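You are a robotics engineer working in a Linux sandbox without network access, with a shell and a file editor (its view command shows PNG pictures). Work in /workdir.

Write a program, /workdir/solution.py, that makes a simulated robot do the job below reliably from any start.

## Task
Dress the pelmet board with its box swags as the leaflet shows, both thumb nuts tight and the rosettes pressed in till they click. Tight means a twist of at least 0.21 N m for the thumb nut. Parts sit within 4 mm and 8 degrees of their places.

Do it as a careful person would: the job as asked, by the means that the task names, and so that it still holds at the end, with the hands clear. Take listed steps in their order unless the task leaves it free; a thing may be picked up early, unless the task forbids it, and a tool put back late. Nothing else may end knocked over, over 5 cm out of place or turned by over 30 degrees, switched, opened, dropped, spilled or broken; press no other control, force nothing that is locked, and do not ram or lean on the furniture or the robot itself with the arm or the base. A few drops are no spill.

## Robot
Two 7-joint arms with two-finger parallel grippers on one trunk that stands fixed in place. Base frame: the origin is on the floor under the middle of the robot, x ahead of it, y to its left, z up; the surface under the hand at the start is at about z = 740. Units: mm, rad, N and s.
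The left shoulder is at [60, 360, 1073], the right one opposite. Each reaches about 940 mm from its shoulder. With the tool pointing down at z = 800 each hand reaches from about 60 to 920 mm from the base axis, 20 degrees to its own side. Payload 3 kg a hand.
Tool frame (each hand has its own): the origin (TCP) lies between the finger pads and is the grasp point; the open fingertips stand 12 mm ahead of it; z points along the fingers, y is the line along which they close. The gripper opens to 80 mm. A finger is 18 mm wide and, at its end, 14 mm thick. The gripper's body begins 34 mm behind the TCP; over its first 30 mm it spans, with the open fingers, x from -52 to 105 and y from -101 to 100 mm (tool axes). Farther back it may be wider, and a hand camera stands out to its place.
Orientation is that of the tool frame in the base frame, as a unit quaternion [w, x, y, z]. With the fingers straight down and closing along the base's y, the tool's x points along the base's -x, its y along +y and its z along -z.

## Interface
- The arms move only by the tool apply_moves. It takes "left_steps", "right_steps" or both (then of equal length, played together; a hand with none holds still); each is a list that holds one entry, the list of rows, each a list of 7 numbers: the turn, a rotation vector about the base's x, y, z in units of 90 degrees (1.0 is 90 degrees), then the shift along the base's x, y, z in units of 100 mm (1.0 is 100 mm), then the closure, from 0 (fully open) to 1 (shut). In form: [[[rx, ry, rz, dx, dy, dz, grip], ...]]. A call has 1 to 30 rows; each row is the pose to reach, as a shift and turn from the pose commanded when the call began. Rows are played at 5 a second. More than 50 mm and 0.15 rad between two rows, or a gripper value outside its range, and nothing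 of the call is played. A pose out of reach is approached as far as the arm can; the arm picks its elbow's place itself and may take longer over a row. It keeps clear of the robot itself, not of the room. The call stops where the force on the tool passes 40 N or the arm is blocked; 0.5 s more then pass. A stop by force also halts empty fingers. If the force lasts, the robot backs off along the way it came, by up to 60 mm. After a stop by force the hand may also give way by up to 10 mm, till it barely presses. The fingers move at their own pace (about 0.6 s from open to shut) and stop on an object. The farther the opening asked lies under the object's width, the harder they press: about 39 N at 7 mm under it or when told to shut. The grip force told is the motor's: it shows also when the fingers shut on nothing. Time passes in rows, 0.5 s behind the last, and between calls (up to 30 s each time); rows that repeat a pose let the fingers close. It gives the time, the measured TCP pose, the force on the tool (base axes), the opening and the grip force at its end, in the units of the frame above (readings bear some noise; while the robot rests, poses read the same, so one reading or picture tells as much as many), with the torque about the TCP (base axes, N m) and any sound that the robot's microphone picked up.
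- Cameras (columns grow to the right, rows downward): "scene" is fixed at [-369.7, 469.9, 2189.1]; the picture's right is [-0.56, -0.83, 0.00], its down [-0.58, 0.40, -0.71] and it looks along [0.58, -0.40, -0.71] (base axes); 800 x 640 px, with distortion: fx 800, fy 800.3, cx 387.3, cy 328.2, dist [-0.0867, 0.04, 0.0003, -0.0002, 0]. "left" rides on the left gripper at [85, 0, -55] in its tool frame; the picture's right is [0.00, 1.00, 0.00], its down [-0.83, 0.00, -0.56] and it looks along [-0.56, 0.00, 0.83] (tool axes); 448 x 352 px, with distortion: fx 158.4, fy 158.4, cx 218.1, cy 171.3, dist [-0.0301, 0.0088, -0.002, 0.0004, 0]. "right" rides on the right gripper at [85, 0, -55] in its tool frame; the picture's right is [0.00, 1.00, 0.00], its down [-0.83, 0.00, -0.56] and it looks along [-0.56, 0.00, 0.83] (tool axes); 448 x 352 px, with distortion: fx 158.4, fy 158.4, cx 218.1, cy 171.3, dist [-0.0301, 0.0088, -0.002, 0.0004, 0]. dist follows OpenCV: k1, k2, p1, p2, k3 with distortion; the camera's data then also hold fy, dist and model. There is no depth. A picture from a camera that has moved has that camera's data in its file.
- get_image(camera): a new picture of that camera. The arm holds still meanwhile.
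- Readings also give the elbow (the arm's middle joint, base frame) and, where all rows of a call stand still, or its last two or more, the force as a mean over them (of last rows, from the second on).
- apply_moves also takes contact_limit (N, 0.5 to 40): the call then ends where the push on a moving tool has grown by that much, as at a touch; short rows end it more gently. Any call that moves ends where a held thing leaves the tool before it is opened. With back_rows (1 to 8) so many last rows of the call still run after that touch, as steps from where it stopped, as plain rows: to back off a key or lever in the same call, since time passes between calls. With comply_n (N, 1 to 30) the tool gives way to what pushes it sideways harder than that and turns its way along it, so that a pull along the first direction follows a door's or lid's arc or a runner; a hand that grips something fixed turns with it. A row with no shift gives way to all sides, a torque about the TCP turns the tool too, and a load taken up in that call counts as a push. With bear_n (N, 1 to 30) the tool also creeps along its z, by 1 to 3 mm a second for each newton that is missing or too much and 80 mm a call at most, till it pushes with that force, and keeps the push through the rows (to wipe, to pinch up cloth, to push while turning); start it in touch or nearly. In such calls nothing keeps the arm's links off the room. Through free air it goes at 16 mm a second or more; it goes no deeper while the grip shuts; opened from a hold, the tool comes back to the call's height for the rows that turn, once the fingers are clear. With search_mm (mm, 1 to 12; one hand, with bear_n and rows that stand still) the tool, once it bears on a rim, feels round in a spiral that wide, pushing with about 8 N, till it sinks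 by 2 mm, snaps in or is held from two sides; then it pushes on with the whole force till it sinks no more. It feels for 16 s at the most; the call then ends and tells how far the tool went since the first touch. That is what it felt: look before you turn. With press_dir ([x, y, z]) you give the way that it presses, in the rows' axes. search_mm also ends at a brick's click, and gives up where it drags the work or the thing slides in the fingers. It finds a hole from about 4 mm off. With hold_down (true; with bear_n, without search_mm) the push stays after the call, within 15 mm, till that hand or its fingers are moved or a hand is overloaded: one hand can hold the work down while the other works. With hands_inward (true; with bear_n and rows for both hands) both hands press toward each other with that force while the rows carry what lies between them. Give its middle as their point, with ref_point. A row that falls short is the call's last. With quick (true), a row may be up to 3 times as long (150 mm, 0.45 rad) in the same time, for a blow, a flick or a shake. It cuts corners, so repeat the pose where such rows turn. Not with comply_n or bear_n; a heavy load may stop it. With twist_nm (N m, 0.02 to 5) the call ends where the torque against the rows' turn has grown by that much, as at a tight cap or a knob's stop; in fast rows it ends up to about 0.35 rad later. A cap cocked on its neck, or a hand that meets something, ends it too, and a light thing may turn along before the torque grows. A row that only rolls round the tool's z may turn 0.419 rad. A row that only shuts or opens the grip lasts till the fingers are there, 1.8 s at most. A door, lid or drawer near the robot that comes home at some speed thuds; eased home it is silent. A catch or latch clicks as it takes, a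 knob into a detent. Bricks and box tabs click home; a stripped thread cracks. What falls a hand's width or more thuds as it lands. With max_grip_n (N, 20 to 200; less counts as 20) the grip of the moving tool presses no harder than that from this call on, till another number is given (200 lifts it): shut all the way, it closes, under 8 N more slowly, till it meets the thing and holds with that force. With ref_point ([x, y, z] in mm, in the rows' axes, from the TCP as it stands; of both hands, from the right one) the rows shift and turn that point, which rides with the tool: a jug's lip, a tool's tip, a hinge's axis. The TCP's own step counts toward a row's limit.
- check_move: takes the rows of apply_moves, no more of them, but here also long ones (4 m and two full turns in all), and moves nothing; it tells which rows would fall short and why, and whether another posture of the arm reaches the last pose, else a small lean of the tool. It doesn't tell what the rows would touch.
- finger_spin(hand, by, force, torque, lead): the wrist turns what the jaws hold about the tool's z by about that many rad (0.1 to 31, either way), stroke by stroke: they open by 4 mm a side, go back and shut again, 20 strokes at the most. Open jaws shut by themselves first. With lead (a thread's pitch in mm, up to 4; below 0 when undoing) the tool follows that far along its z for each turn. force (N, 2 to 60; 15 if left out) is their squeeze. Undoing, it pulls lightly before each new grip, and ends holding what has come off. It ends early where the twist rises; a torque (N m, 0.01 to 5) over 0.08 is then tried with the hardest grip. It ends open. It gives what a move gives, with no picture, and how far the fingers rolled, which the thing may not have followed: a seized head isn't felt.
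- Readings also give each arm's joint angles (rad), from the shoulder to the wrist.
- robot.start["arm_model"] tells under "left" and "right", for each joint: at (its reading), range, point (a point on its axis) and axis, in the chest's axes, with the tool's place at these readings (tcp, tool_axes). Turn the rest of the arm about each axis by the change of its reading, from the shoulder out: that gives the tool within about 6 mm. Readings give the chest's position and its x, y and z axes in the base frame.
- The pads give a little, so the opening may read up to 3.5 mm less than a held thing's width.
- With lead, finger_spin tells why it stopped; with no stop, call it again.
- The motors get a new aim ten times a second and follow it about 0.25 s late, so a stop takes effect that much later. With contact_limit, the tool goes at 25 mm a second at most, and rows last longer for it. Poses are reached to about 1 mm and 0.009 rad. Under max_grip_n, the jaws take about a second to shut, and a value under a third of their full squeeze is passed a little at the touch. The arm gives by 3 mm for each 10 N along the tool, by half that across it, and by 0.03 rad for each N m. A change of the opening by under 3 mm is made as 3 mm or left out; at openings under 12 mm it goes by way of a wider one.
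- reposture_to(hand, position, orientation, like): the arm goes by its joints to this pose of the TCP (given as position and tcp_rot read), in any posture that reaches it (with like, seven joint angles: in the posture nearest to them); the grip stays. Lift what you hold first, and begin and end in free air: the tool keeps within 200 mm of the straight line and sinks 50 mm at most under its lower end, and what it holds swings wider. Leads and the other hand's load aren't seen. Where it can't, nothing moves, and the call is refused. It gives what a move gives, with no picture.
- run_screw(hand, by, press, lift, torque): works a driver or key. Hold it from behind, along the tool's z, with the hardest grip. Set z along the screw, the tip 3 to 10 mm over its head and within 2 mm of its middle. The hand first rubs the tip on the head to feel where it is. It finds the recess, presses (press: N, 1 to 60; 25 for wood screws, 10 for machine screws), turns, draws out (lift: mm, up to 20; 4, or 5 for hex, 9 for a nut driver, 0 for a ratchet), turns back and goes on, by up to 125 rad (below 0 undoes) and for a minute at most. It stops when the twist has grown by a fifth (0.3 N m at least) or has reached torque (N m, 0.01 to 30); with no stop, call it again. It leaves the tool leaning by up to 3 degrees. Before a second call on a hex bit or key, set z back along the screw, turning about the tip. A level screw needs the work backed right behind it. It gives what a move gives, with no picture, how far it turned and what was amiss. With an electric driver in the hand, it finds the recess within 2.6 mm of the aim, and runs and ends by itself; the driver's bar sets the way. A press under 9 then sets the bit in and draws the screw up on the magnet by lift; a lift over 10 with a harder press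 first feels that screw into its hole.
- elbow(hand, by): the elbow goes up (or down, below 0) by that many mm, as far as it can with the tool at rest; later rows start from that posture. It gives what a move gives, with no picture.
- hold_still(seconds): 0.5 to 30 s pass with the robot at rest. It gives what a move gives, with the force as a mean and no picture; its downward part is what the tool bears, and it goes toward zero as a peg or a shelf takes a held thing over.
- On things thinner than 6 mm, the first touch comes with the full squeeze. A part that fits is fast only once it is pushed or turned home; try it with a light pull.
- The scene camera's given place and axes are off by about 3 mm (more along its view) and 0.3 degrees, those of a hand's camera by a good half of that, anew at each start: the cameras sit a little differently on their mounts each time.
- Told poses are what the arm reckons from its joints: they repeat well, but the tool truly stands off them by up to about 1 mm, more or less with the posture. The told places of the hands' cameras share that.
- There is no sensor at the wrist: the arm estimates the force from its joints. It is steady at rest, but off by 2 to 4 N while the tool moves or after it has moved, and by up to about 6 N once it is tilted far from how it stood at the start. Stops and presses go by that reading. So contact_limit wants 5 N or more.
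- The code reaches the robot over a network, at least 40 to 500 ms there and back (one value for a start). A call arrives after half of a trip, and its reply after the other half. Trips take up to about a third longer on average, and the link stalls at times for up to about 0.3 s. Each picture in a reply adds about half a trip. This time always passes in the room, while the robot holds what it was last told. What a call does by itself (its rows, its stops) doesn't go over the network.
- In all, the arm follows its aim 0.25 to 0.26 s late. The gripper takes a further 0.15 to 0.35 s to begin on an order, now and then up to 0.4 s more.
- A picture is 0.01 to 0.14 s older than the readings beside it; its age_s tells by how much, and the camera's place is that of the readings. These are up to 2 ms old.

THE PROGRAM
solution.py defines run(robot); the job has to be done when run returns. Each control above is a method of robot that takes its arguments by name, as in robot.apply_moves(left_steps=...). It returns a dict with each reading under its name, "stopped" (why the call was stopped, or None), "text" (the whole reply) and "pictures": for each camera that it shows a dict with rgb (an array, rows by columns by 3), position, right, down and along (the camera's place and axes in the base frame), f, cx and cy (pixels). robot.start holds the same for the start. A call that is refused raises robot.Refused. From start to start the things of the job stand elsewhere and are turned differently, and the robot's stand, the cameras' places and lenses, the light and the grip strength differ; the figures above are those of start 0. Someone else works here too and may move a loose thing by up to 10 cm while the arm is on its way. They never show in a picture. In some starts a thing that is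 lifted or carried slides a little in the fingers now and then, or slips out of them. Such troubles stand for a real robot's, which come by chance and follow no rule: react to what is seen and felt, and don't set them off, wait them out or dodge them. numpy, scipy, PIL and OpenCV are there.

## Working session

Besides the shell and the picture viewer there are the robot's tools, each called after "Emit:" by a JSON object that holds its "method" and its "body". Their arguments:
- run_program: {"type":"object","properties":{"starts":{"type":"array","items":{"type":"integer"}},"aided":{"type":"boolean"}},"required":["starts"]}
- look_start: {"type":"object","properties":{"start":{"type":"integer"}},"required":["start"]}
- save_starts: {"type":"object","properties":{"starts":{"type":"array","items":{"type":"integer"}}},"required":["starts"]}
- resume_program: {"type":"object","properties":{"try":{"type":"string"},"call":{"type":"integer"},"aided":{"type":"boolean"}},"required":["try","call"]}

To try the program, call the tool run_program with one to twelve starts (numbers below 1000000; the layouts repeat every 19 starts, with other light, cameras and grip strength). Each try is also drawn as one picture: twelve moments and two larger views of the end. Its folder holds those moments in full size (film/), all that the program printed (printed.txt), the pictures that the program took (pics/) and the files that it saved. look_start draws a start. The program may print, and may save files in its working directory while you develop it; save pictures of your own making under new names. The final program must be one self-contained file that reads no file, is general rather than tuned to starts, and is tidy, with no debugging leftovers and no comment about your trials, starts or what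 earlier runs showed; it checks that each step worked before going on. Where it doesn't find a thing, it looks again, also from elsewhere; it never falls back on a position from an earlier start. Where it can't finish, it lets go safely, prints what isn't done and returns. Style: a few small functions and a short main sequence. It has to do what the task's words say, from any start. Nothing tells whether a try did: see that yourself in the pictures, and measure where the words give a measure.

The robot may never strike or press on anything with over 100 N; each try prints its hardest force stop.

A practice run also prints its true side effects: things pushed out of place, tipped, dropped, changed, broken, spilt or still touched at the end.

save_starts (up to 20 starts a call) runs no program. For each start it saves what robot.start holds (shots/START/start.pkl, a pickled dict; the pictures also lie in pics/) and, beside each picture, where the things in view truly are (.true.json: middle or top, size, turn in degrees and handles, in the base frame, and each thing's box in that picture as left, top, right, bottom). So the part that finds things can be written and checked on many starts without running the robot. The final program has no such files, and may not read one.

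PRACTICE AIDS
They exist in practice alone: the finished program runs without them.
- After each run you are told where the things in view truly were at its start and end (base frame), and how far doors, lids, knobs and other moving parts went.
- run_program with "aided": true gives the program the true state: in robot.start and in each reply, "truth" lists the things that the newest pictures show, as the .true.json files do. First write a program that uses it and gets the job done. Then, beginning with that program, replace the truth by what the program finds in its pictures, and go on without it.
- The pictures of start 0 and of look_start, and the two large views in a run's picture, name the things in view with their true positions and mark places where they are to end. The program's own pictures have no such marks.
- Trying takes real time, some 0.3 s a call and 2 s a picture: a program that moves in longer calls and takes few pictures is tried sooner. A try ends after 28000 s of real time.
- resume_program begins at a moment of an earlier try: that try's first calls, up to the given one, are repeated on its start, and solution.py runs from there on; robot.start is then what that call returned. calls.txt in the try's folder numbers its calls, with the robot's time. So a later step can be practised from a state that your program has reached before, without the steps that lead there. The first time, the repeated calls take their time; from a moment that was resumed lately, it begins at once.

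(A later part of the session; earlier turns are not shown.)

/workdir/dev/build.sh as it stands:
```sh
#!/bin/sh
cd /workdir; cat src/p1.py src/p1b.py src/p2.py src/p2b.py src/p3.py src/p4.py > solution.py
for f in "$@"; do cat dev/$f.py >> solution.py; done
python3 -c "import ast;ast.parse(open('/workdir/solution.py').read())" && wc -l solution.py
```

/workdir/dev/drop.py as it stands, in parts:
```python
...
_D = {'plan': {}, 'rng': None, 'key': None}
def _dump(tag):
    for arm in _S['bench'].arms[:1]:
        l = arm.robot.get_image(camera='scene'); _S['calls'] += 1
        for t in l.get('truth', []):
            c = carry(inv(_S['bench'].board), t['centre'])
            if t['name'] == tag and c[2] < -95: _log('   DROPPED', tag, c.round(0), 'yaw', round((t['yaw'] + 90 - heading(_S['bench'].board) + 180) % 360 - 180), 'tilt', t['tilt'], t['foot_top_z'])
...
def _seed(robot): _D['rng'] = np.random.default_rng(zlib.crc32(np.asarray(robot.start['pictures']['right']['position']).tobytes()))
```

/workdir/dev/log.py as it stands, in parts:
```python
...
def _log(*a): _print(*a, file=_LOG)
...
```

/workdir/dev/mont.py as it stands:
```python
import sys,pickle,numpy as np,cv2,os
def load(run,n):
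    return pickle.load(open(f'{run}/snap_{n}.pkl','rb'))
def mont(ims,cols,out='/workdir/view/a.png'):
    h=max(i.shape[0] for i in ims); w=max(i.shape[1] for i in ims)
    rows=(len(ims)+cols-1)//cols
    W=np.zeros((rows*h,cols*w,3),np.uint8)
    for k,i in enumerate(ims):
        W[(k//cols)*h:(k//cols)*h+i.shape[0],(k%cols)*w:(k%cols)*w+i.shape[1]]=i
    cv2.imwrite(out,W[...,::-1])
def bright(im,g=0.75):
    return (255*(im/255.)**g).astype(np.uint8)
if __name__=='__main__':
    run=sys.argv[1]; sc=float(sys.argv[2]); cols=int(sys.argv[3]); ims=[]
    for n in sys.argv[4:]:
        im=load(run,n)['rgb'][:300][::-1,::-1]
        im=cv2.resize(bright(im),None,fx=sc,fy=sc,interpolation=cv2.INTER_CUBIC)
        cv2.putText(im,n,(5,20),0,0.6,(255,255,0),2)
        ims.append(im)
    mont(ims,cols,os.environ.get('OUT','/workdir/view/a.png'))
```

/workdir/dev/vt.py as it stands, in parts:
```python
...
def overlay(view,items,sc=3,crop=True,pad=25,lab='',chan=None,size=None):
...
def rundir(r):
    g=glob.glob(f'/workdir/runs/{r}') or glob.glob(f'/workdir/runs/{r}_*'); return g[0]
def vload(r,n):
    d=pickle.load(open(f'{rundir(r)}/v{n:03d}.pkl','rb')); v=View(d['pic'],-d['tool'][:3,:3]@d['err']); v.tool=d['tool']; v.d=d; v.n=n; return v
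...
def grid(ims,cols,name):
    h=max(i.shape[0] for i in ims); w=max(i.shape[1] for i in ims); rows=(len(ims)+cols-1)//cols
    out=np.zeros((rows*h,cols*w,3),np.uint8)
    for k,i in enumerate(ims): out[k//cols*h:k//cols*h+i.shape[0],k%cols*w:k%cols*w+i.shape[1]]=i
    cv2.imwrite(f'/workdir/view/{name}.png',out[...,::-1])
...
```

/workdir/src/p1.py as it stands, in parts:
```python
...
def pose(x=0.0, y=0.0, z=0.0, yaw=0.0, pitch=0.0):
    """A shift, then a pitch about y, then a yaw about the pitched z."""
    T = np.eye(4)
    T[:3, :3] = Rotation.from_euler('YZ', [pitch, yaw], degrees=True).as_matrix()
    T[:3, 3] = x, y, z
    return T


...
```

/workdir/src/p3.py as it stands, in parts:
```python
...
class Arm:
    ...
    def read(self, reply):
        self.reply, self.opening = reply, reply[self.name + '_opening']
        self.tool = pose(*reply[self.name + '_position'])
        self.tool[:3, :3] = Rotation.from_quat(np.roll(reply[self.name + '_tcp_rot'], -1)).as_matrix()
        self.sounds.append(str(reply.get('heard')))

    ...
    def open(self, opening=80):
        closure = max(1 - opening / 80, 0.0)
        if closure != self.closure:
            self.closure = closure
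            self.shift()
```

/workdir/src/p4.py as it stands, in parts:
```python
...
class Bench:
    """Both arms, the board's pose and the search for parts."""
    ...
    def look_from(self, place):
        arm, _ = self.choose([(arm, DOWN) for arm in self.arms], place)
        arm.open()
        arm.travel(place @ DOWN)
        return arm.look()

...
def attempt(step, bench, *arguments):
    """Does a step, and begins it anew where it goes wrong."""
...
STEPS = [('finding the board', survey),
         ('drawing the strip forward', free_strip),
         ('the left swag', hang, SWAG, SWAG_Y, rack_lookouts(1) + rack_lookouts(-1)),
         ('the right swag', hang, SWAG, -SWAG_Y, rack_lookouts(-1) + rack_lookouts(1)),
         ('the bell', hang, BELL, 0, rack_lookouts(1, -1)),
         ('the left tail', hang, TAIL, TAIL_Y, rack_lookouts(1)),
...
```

```bash
cd /workdir && grep "shot\|fail\|board" runs/041_start9/log.txt | cut -c1-170; python3 - <<'E'
import sys; sys.path.insert(0,'/workdir/dev')
from vt import *
import re
vs=[int(x) for x in re.findall(r'shot (\d+)',open(rundir('041_start9')+'/log.txt').read())]
grid([overlay(vload('041_start9',k),[],crop=False,lab=f'v{k}',size=(400,268)) for k in vs],5,'a')
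E
```

```text
   board [ 736.24 -150.74  924.01   -0.02    0.     -0.22] eye [array([-0.3 , -1.52,  1.88]), array([ 0.29,  0.48, -0.02])]
shot 5 (-130, -280, 120) {} [-0.24  0.04  0.11  2.09 -0.01  1.02 -0.12] [ 153.  -372.9 1386.1]
shot 6 (-90, -270, 0) {'pitch': -45} [-0.78  0.42  0.76  2.48  0.35 -0.47 -0.57] [ 230.8 -450.1 1336.3]
fail (-80, -230, -40) {'pitch': -55} the right hand cannot reach
shot 7 (-90, -270, 50) {'pitch': -45} [-0.56  0.2   0.41  2.51 -0.16 -0.33 -0.02] [ 194.  -406.1 1367. ]
shot 8 (-40, -440, 30) {'pitch': -20} [-1.04  0.5   0.71  1.96 -0.36  0.49 -0.14] [ 210.8 -510.1 1321. ]
shot 9 (20, -440, -50) {'pitch': -20} [-0.82  0.77  0.54  1.71 -0.48  0.46 -0.07] [ 276.  -529.1 1251. ]
shot 10 (-40, -440, 60) {'pitch': -20} [-1.07  0.45  0.75  1.95 -0.32  0.54 -0.17] [ 200.9 -502.1 1331.2]
shot 11 (-250, -385, 60) {'pitch': -45} [-2.45  0.46  1.93  2.89 -0.02 -0.26 -0.61] [  22.1 -492.  1368.9]
fail (-260, -385, -30) {'pitch': -55} the right hand cannot reach
fail (-280, -290, -120) {'pitch': -90} the right hand cannot reach
fail (-240, -290, -150) {'pitch': -90, 'yaw': 90} the right hand cannot reach
fail (-240, -290, -150) {'pitch': -90, 'yaw': 180} the right hand cannot reach
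fail (-260, -540, -150) {'pitch': -90, 'yaw': 90} the right hand cannot reach
shot 12 (-260, -540, 60) {'pitch': -45, 'yaw': 90} [-2.36  0.78  1.44  2.54 -0.89  0.09 -1.84] [ -44.9 -579.1 1291. ]
shot 13 (-120, -540, 60) {'yaw': 90} [-1.44  0.68  1.1   1.75 -0.67  1.14 -1.7 ] [ 163.1 -577.  1294.1]
shot 14 (-140, -530, -20) {'yaw': 90} [-1.45  0.73  1.02  1.89 -0.77  0.96 -1.63] [ 159.9 -593.2 1279.1]
shot 15 (-140, -560, 100) {'yaw': 0} [-1.35  0.46  0.89  1.76 -0.39  1.11 -0.33] [ 163.2 -528.  1333.9]
shot 16 (20, -560, 60) {'yaw': 90} [-0.87  1.06  0.88  0.89 -0.75  1.44 -1.79] [ 303.2 -550.1 1180. ]
shot 17 (20, -560, -30) {'yaw': 90} [-0.91  1.15  0.87  1.   -0.82  1.29 -1.74] [ 299.9 -567.2 1153.1]
shot 18 (-130, 400, 150) {} [ 0.1   0.03  0.1   2.02 -0.    1.09  0.2 ] [ 150.9  342.9 1385.9]
shot 19 (-70, 400, 40) {'pitch': -45} [ 0.21  0.27 -0.15  2.09 -2.    0.01  2.06] [ 223.  338. 1355.]
shot 20 (-60, 480, 20) {'pitch': -45} [-0.47  0.36  0.41  2.06 -2.22  0.05  2.06] [ 237.2  413.  1342.1]
shot 21 (-60, 540, 100) {} [-0.73  0.34  0.76  1.86 -0.27  1.04  0.13] [ 218.   426.1 1351.1]
shot 22 (-20, 540, 10) {'yaw': -90} [-0.78  0.68  0.87  1.73 -0.6   1.02 -1.26] [ 276.1  483.  1285. ]
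shot 23 (-20, 540, 100) {'yaw': -90} [-0.83  0.58  0.96  1.66 -0.51  1.17 -1.31] [ 253.1  470.1 1312.2]
shot 24 (-250, 385, 100) {'pitch': -45} [-0.63 -0.63  1.24  2.72  1.68  0.1  -0.91] [ -28.   199.  1343.1]
fail (-280, 290, -120) {'pitch': -90} the left hand cannot reach
fail (-240, 290, -150) {'pitch': -90, 'yaw': -90} the left hand cannot reach
fail (-240, 290, -150) {'pitch': -90, 'yaw': -180} the left hand cannot reach
```

View /workdir/view/a.png

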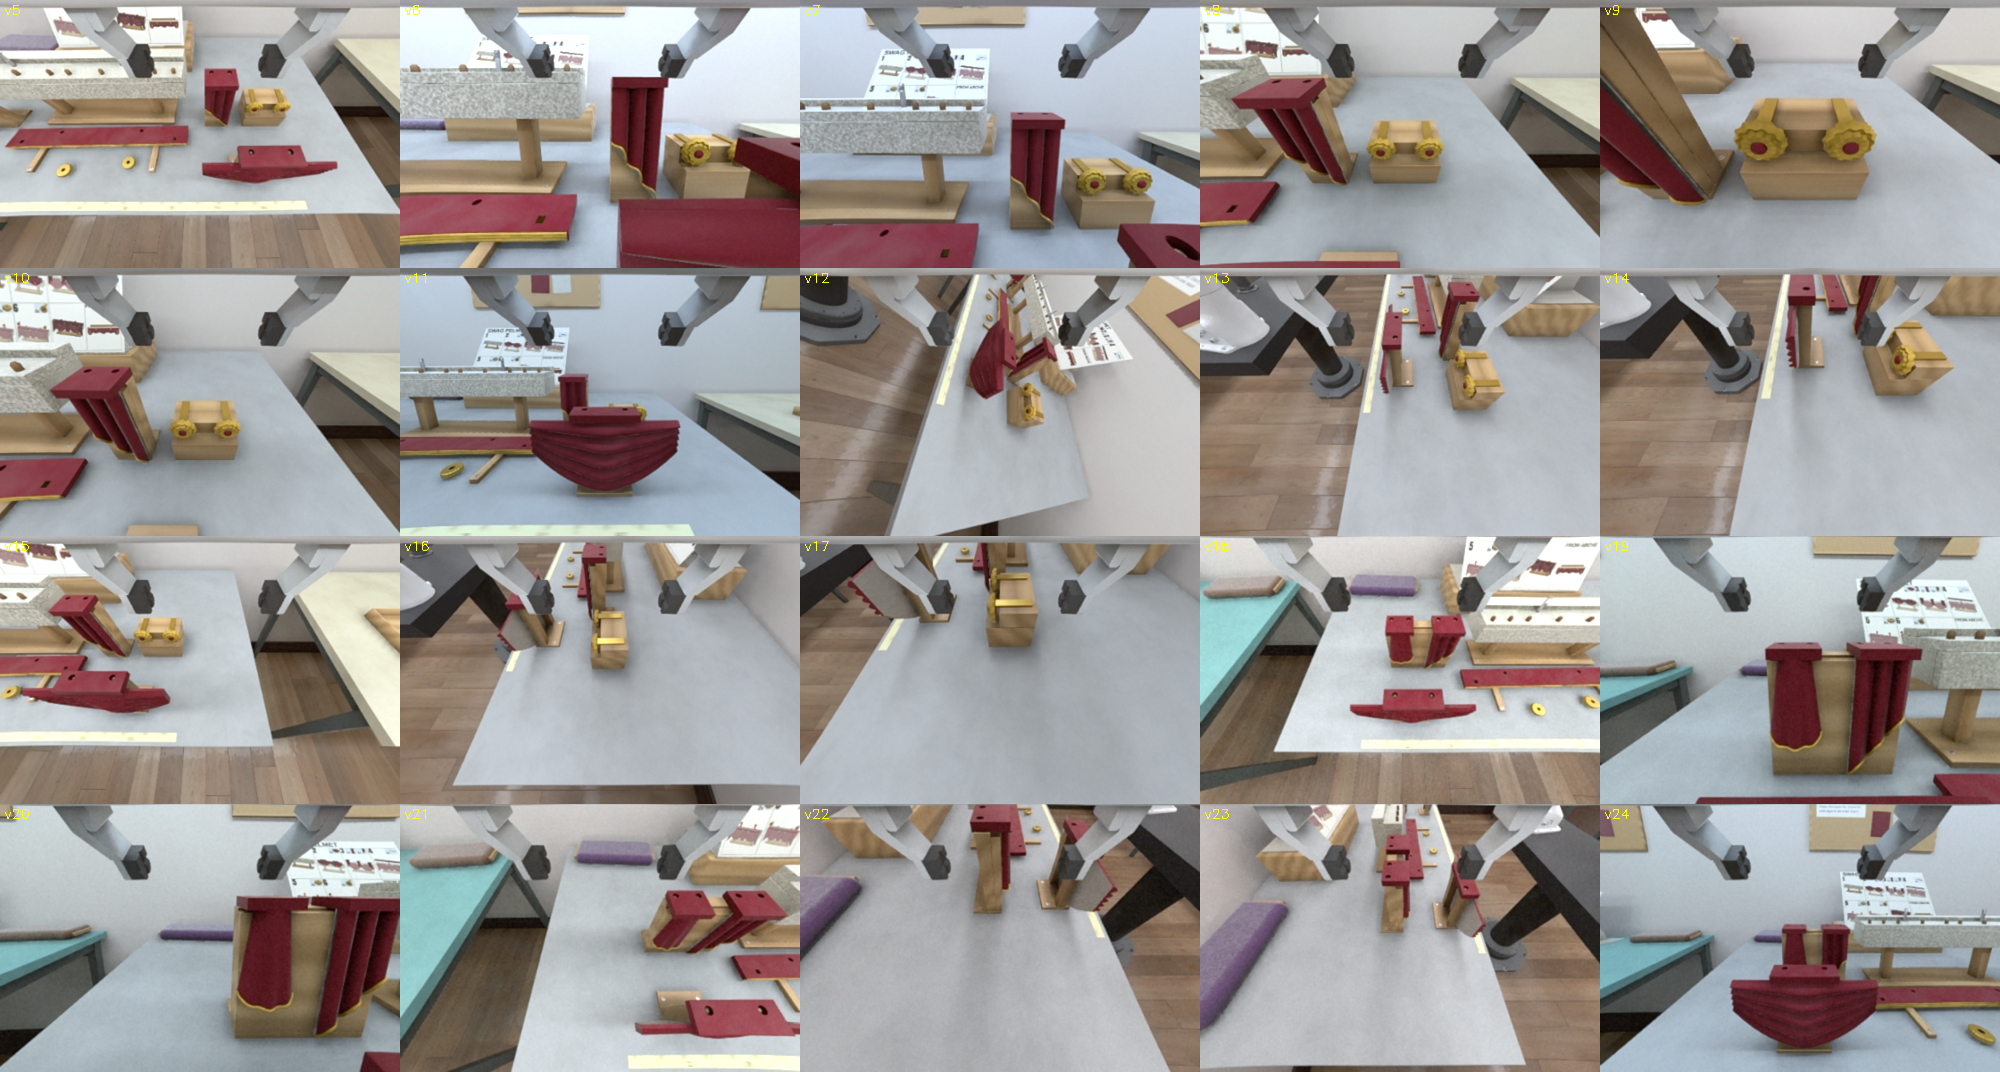

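```bash
cd /workdir
python3 - <<'E'
d=open('/workdir/dev/drop.py').read()
open('/workdir/dev/x22.py','w').write(d+'''

def _looks(bench, ys):
    for y in ys:
        for x, z in ((-130, 130), (-230, 110)):
            try: bench.look_from(bench.board @ pose(x, y, z))
            except Trouble: pass

def run(robot):
    _seed(robot); bench = Bench(robot)
    for _, step, *a in STEPS[:2]: attempt(step, bench, *a)
    _D['plan'] = {'swag': 2, 'rosette': 2}
    for _, step, *a in STEPS[2:4]:
        try: step(bench, *a)
        except Trouble as t: _log('trouble', t)
    _looks(bench, (330, 200, 0, -200, -330))
    _dump('sample swag')
''')
E
dev/build.sh log x22
```

```text
963 solution.py
```

Emit:
{"method": "run_program", "body": {"starts": [0,1,2,5,6,9], "aided": true}}

```text
start 0: the program ran to its end; ended at 200 s after 127 calls; force stops 0; side effects: none; picture: runs/042_start0/film.png
truly, at the start (base frame, mm): sample swag middle [587.0, 235.0, 815.0], turned -90.0 degrees; sample swag middle [587.0, -535.0, 815.0], turned -90.0 degrees; pleated tail middle [733.0, 160.0, 832.0], turned -90.0 degrees; pleated tail middle [733.0, -460.0, 832.0], turned -90.0 degrees; fabric bell middle [732.0, 260.0, 858.0], turned -90.0 degrees; cover strip middle [647.0, -173.0, 756.0], turned -90.0 degrees; thumb nut middle [576.0, -149.0, 747.0], turned -62.0 degrees; gold rosette middle [760.0, -554.0, 814.0], turned -90.0 degrees; thumb nut middle [548.0, -91.0, 747.0], turned -84.0 degrees; gold rosette middle [760.0, -626.0, 814.0], turned -90.0 degrees
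truly, at the end (base frame, mm): sample swag middle [699.0, -82.0, 757.0], turned -83.0 degrees; sample swag middle [686.0, -240.0, 774.0], turned -74.0 degrees; pleated tail middle [733.0, 160.0, 832.0], turned -90.0 degrees; pleated tail middle [733.0, -460.0, 832.0], turned -90.0 degrees; fabric bell middle [732.0, 260.0, 858.0], turned -90.0 degrees; cover strip middle [587.0, -172.0, 754.0], turned -89.0 degrees; thumb nut middle [543.0, -299.0, 747.0], turned -69.0 degrees; gold rosette middle [760.0, -554.0, 814.0], turned -90.0 degrees; thumb nut middle [542.0, -51.0, 747.0], turned -83.0 degrees; gold rosette middle [760.0, -626.0, 814.0], turned -90.0 degrees

start 1: the program ran to its end; ended at 205 s after 124 calls; force stops 0; side effects: pm swag r on the floor; picture: runs/042_start1/film.png
truly, at the start (base frame, mm): sample swag middle [587.0, 235.0, 815.0], turned -90.0 degrees; sample swag middle [587.0, -535.0, 815.0], turned -90.0 degrees; pleated tail middle [733.0, 160.0, 832.0], turned -90.0 degrees; pleated tail middle [733.0, -460.0, 832.0], turned -90.0 degrees; fabric bell middle [732.0, 260.0, 858.0], turned -90.0 degrees; cover strip middle [665.0, -131.0, 756.0], turned -95.0 degrees; thumb nut middle [560.0, -51.0, 747.0], turned -120.0 degrees; gold rosette middle [760.0, -554.0, 814.0], turned -90.0 degrees; thumb nut middle [583.0, -154.0, 747.0], turned -87.0 degrees; gold rosette middle [760.0, -626.0, 814.0], turned -90.0 degrees
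truly, at the end (base frame, mm): sample swag middle [604.0, 64.0, 764.0], turned -85.0 degrees; pleated tail middle [733.0, 160.0, 832.0], turned -90.0 degrees; pleated tail middle [733.0, -460.0, 832.0], turned -90.0 degrees; fabric bell middle [732.0, 260.0, 858.0], turned -90.0 degrees; cover strip middle [584.0, -131.0, 753.0], turned -90.0 degrees; thumb nut middle [531.0, -17.0, 747.0], turned -83.0 degrees; gold rosette middle [760.0, -554.0, 814.0], turned -90.0 degrees; thumb nut middle [542.0, -257.0, 747.0], turned -86.0 degrees; gold rosette middle [760.0, -626.0, 814.0], turned -90.0 degrees

start 2: the program ran to its end; ended at 213 s after 115 calls; force stops 0; side effects: none; picture: runs/042_start2/film.png
truly, at the start (base frame, mm): sample swag middle [587.0, 235.0, 815.0], turned -90.0 degrees; sample swag middle [587.0, -535.0, 815.0], turned -90.0 degrees; pleated tail middle [733.0, 160.0, 832.0], turned -90.0 degrees; pleated tail middle [733.0, -460.0, 832.0], turned -90.0 degrees; fabric bell middle [732.0, 260.0, 858.0], turned -90.0 degrees; cover strip middle [650.0, -170.0, 756.0], turned -90.0 degrees; thumb nut middle [586.0, -142.0, 747.0], turned -96.0 degrees; gold rosette middle [761.0, -554.0, 814.0], turned -90.0 degrees; thumb nut middle [573.0, -209.0, 747.0], turned -102.0 degrees; gold rosette middle [761.0, -626.0, 814.0], turned -90.0 degrees
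truly, at the end (base frame, mm): sample swag middle [551.0, -4.0, 775.0], turned -144.0 degrees; sample swag middle [584.0, -511.0, 822.0], turned -90.0 degrees; pleated tail middle [733.0, 160.0, 832.0], turned -90.0 degrees; pleated tail middle [733.0, -460.0, 832.0], turned -90.0 degrees; fabric bell middle [732.0, 260.0, 858.0], turned -90.0 degrees; cover strip middle [584.0, -170.0, 753.0], turned -90.0 degrees; thumb nut middle [542.0, -45.0, 747.0], turned -95.0 degrees; gold rosette middle [761.0, -554.0, 814.0], turned -90.0 degrees; thumb nut middle [542.0, -294.0, 747.0], turned -103.0 degrees; gold rosette middle [761.0, -626.0, 814.0], turned -90.0 degrees

start 5: the program ran to its end; ended at 212 s after 116 calls; force stops 0; side effects: none; picture: runs/042_start5/film.png
truly, at the start (base frame, mm): sample swag middle [587.0, 235.0, 815.0], turned -90.0 degrees; sample swag middle [587.0, -535.0, 815.0], turned -90.0 degrees; pleated tail middle [733.0, 160.0, 832.0], turned -90.0 degrees; pleated tail middle [733.0, -460.0, 832.0], turned -90.0 degrees; fabric bell middle [732.0, 260.0, 858.0], turned -90.0 degrees; cover strip middle [641.0, -157.0, 756.0], turned -87.0 degrees; thumb nut middle [552.0, -100.0, 747.0], turned -100.0 degrees; gold rosette middle [760.0, -554.0, 814.0], turned -90.0 degrees; thumb nut middle [552.0, -173.0, 747.0], turned -115.0 degrees; gold rosette middle [760.0, -626.0, 814.0], turned -90.0 degrees
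truly, at the end (base frame, mm): sample swag middle [585.0, 151.0, 808.0], turned -91.0 degrees; sample swag middle [685.0, -260.0, 805.0], turned -93.0 degrees; pleated tail middle [733.0, 160.0, 832.0], turned -90.0 degrees; pleated tail middle [733.0, -460.0, 832.0], turned -90.0 degrees; fabric bell middle [732.0, 260.0, 858.0], turned -90.0 degrees; cover strip middle [600.0, -157.0, 756.0], turned -90.0 degrees; thumb nut middle [542.0, -32.0, 747.0], turned -101.0 degrees; gold rosette middle [760.0, -554.0, 814.0], turned -90.0 degrees; thumb nut middle [542.0, -281.0, 747.0], turned -114.0 degrees; gold rosette middle [760.0, -626.0, 814.0], turned -90.0 degrees

start 6: the program ran to its end; ended at 192 s after 114 calls; force stops 0; side effects: pm swag l on the floor; picture: runs/042_start6/film.png
truly, at the start (base frame, mm): sample swag middle [587.0, 235.0, 815.0], turned -90.0 degrees; sample swag middle [587.0, -535.0, 815.0], turned -90.0 degrees; pleated tail middle [733.0, 160.0, 832.0], turned -90.0 degrees; pleated tail middle [733.0, -460.0, 832.0], turned -90.0 degrees; fabric bell middle [732.0, 260.0, 858.0], turned -90.0 degrees; cover strip middle [679.0, -151.0, 756.0], turned -88.0 degrees; thumb nut middle [558.0, -123.0, 747.0], turned -122.0 degrees; gold rosette middle [760.0, -554.0, 814.0], turned -90.0 degrees; thumb nut middle [561.0, -233.0, 747.0], turned -81.0 degrees; gold rosette middle [760.0, -626.0, 814.0], turned -90.0 degrees
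truly, at the end (base frame, mm): sample swag middle [548.0, 55.0, 11.0], turned -102.0 degrees; sample swag middle [583.0, -499.0, 820.0], turned -91.0 degrees; pleated tail middle [733.0, 160.0, 832.0], turned -90.0 degrees; pleated tail middle [733.0, -460.0, 832.0], turned -90.0 degrees; fabric bell middle [732.0, 260.0, 858.0], turned -90.0 degrees; cover strip middle [587.0, -151.0, 753.0], turned -90.0 degrees; thumb nut middle [542.0, -26.0, 747.0], turned -122.0 degrees; gold rosette middle [760.0, -554.0, 814.0], turned -90.0 degrees; thumb nut middle [541.0, -276.0, 747.0], turned -81.0 degrees; gold rosette middle [760.0, -626.0, 814.0], turned -90.0 degrees

start 9: the program ran to its end; ended at 204 s after 127 calls; force stops 0; side effects: none; picture: runs/042_start9/film.png
truly, at the start (base frame, mm): sample swag middle [587.0, 235.0, 815.0], turned -90.0 degrees; sample swag middle [587.0, -535.0, 815.0], turned -90.0 degrees; pleated tail middle [733.0, 160.0, 832.0], turned -90.0 degrees; pleated tail middle [733.0, -460.0, 832.0], turned -90.0 degrees; fabric bell middle [732.0, 260.0, 858.0], turned -90.0 degrees; cover strip middle [685.0, -147.0, 756.0], turned -89.0 degrees; thumb nut middle [598.0, -89.0, 747.0], turned -63.0 degrees; gold rosette middle [761.0, -554.0, 814.0], turned -90.0 degrees; thumb nut middle [617.0, -241.0, 747.0], turned -79.0 degrees; gold rosette middle [761.0, -626.0, 814.0], turned -90.0 degrees
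truly, at the end (base frame, mm): sample swag middle [693.0, -71.0, 808.0], turned -86.0 degrees; sample swag middle [677.0, -273.0, 808.0], turned -88.0 degrees; pleated tail middle [733.0, 160.0, 832.0], turned -90.0 degrees; pleated tail middle [733.0, -460.0, 832.0], turned -90.0 degrees; fabric bell middle [732.0, 260.0, 858.0], turned -90.0 degrees; cover strip middle [598.0, -146.0, 756.0], turned -90.0 degrees; thumb nut middle [543.0, -22.0, 747.0], turned -68.0 degrees; gold rosette middle [761.0, -554.0, 814.0], turned -90.0 degrees; thumb nut middle [542.0, -272.0, 747.0], turned -78.0 degrees; gold rosette middle [761.0, -626.0, 814.0], turned -90.0 degrees
```

```bash
cd /workdir; ls; wc -l src/*.py; cat dev/build.sh
```

```text
dev
pics
runs
shots
solution.py
src
start0
view
   64 src/p1.py
   51 src/p1b.py
  111 src/p2.py
   27 src/p2b.py
  129 src/p3.py
  463 src/p4.py
  845 total
#!/bin/sh
cd /workdir; cat src/p1.py src/p1b.py src/p2.py src/p2b.py src/p3.py src/p4.py > solution.py
for f in "$@"; do cat dev/$f.py >> solution.py; done
python3 -c "import ast;ast.parse(open('/workdir/solution.py').read())" && wc -l solution.py
```

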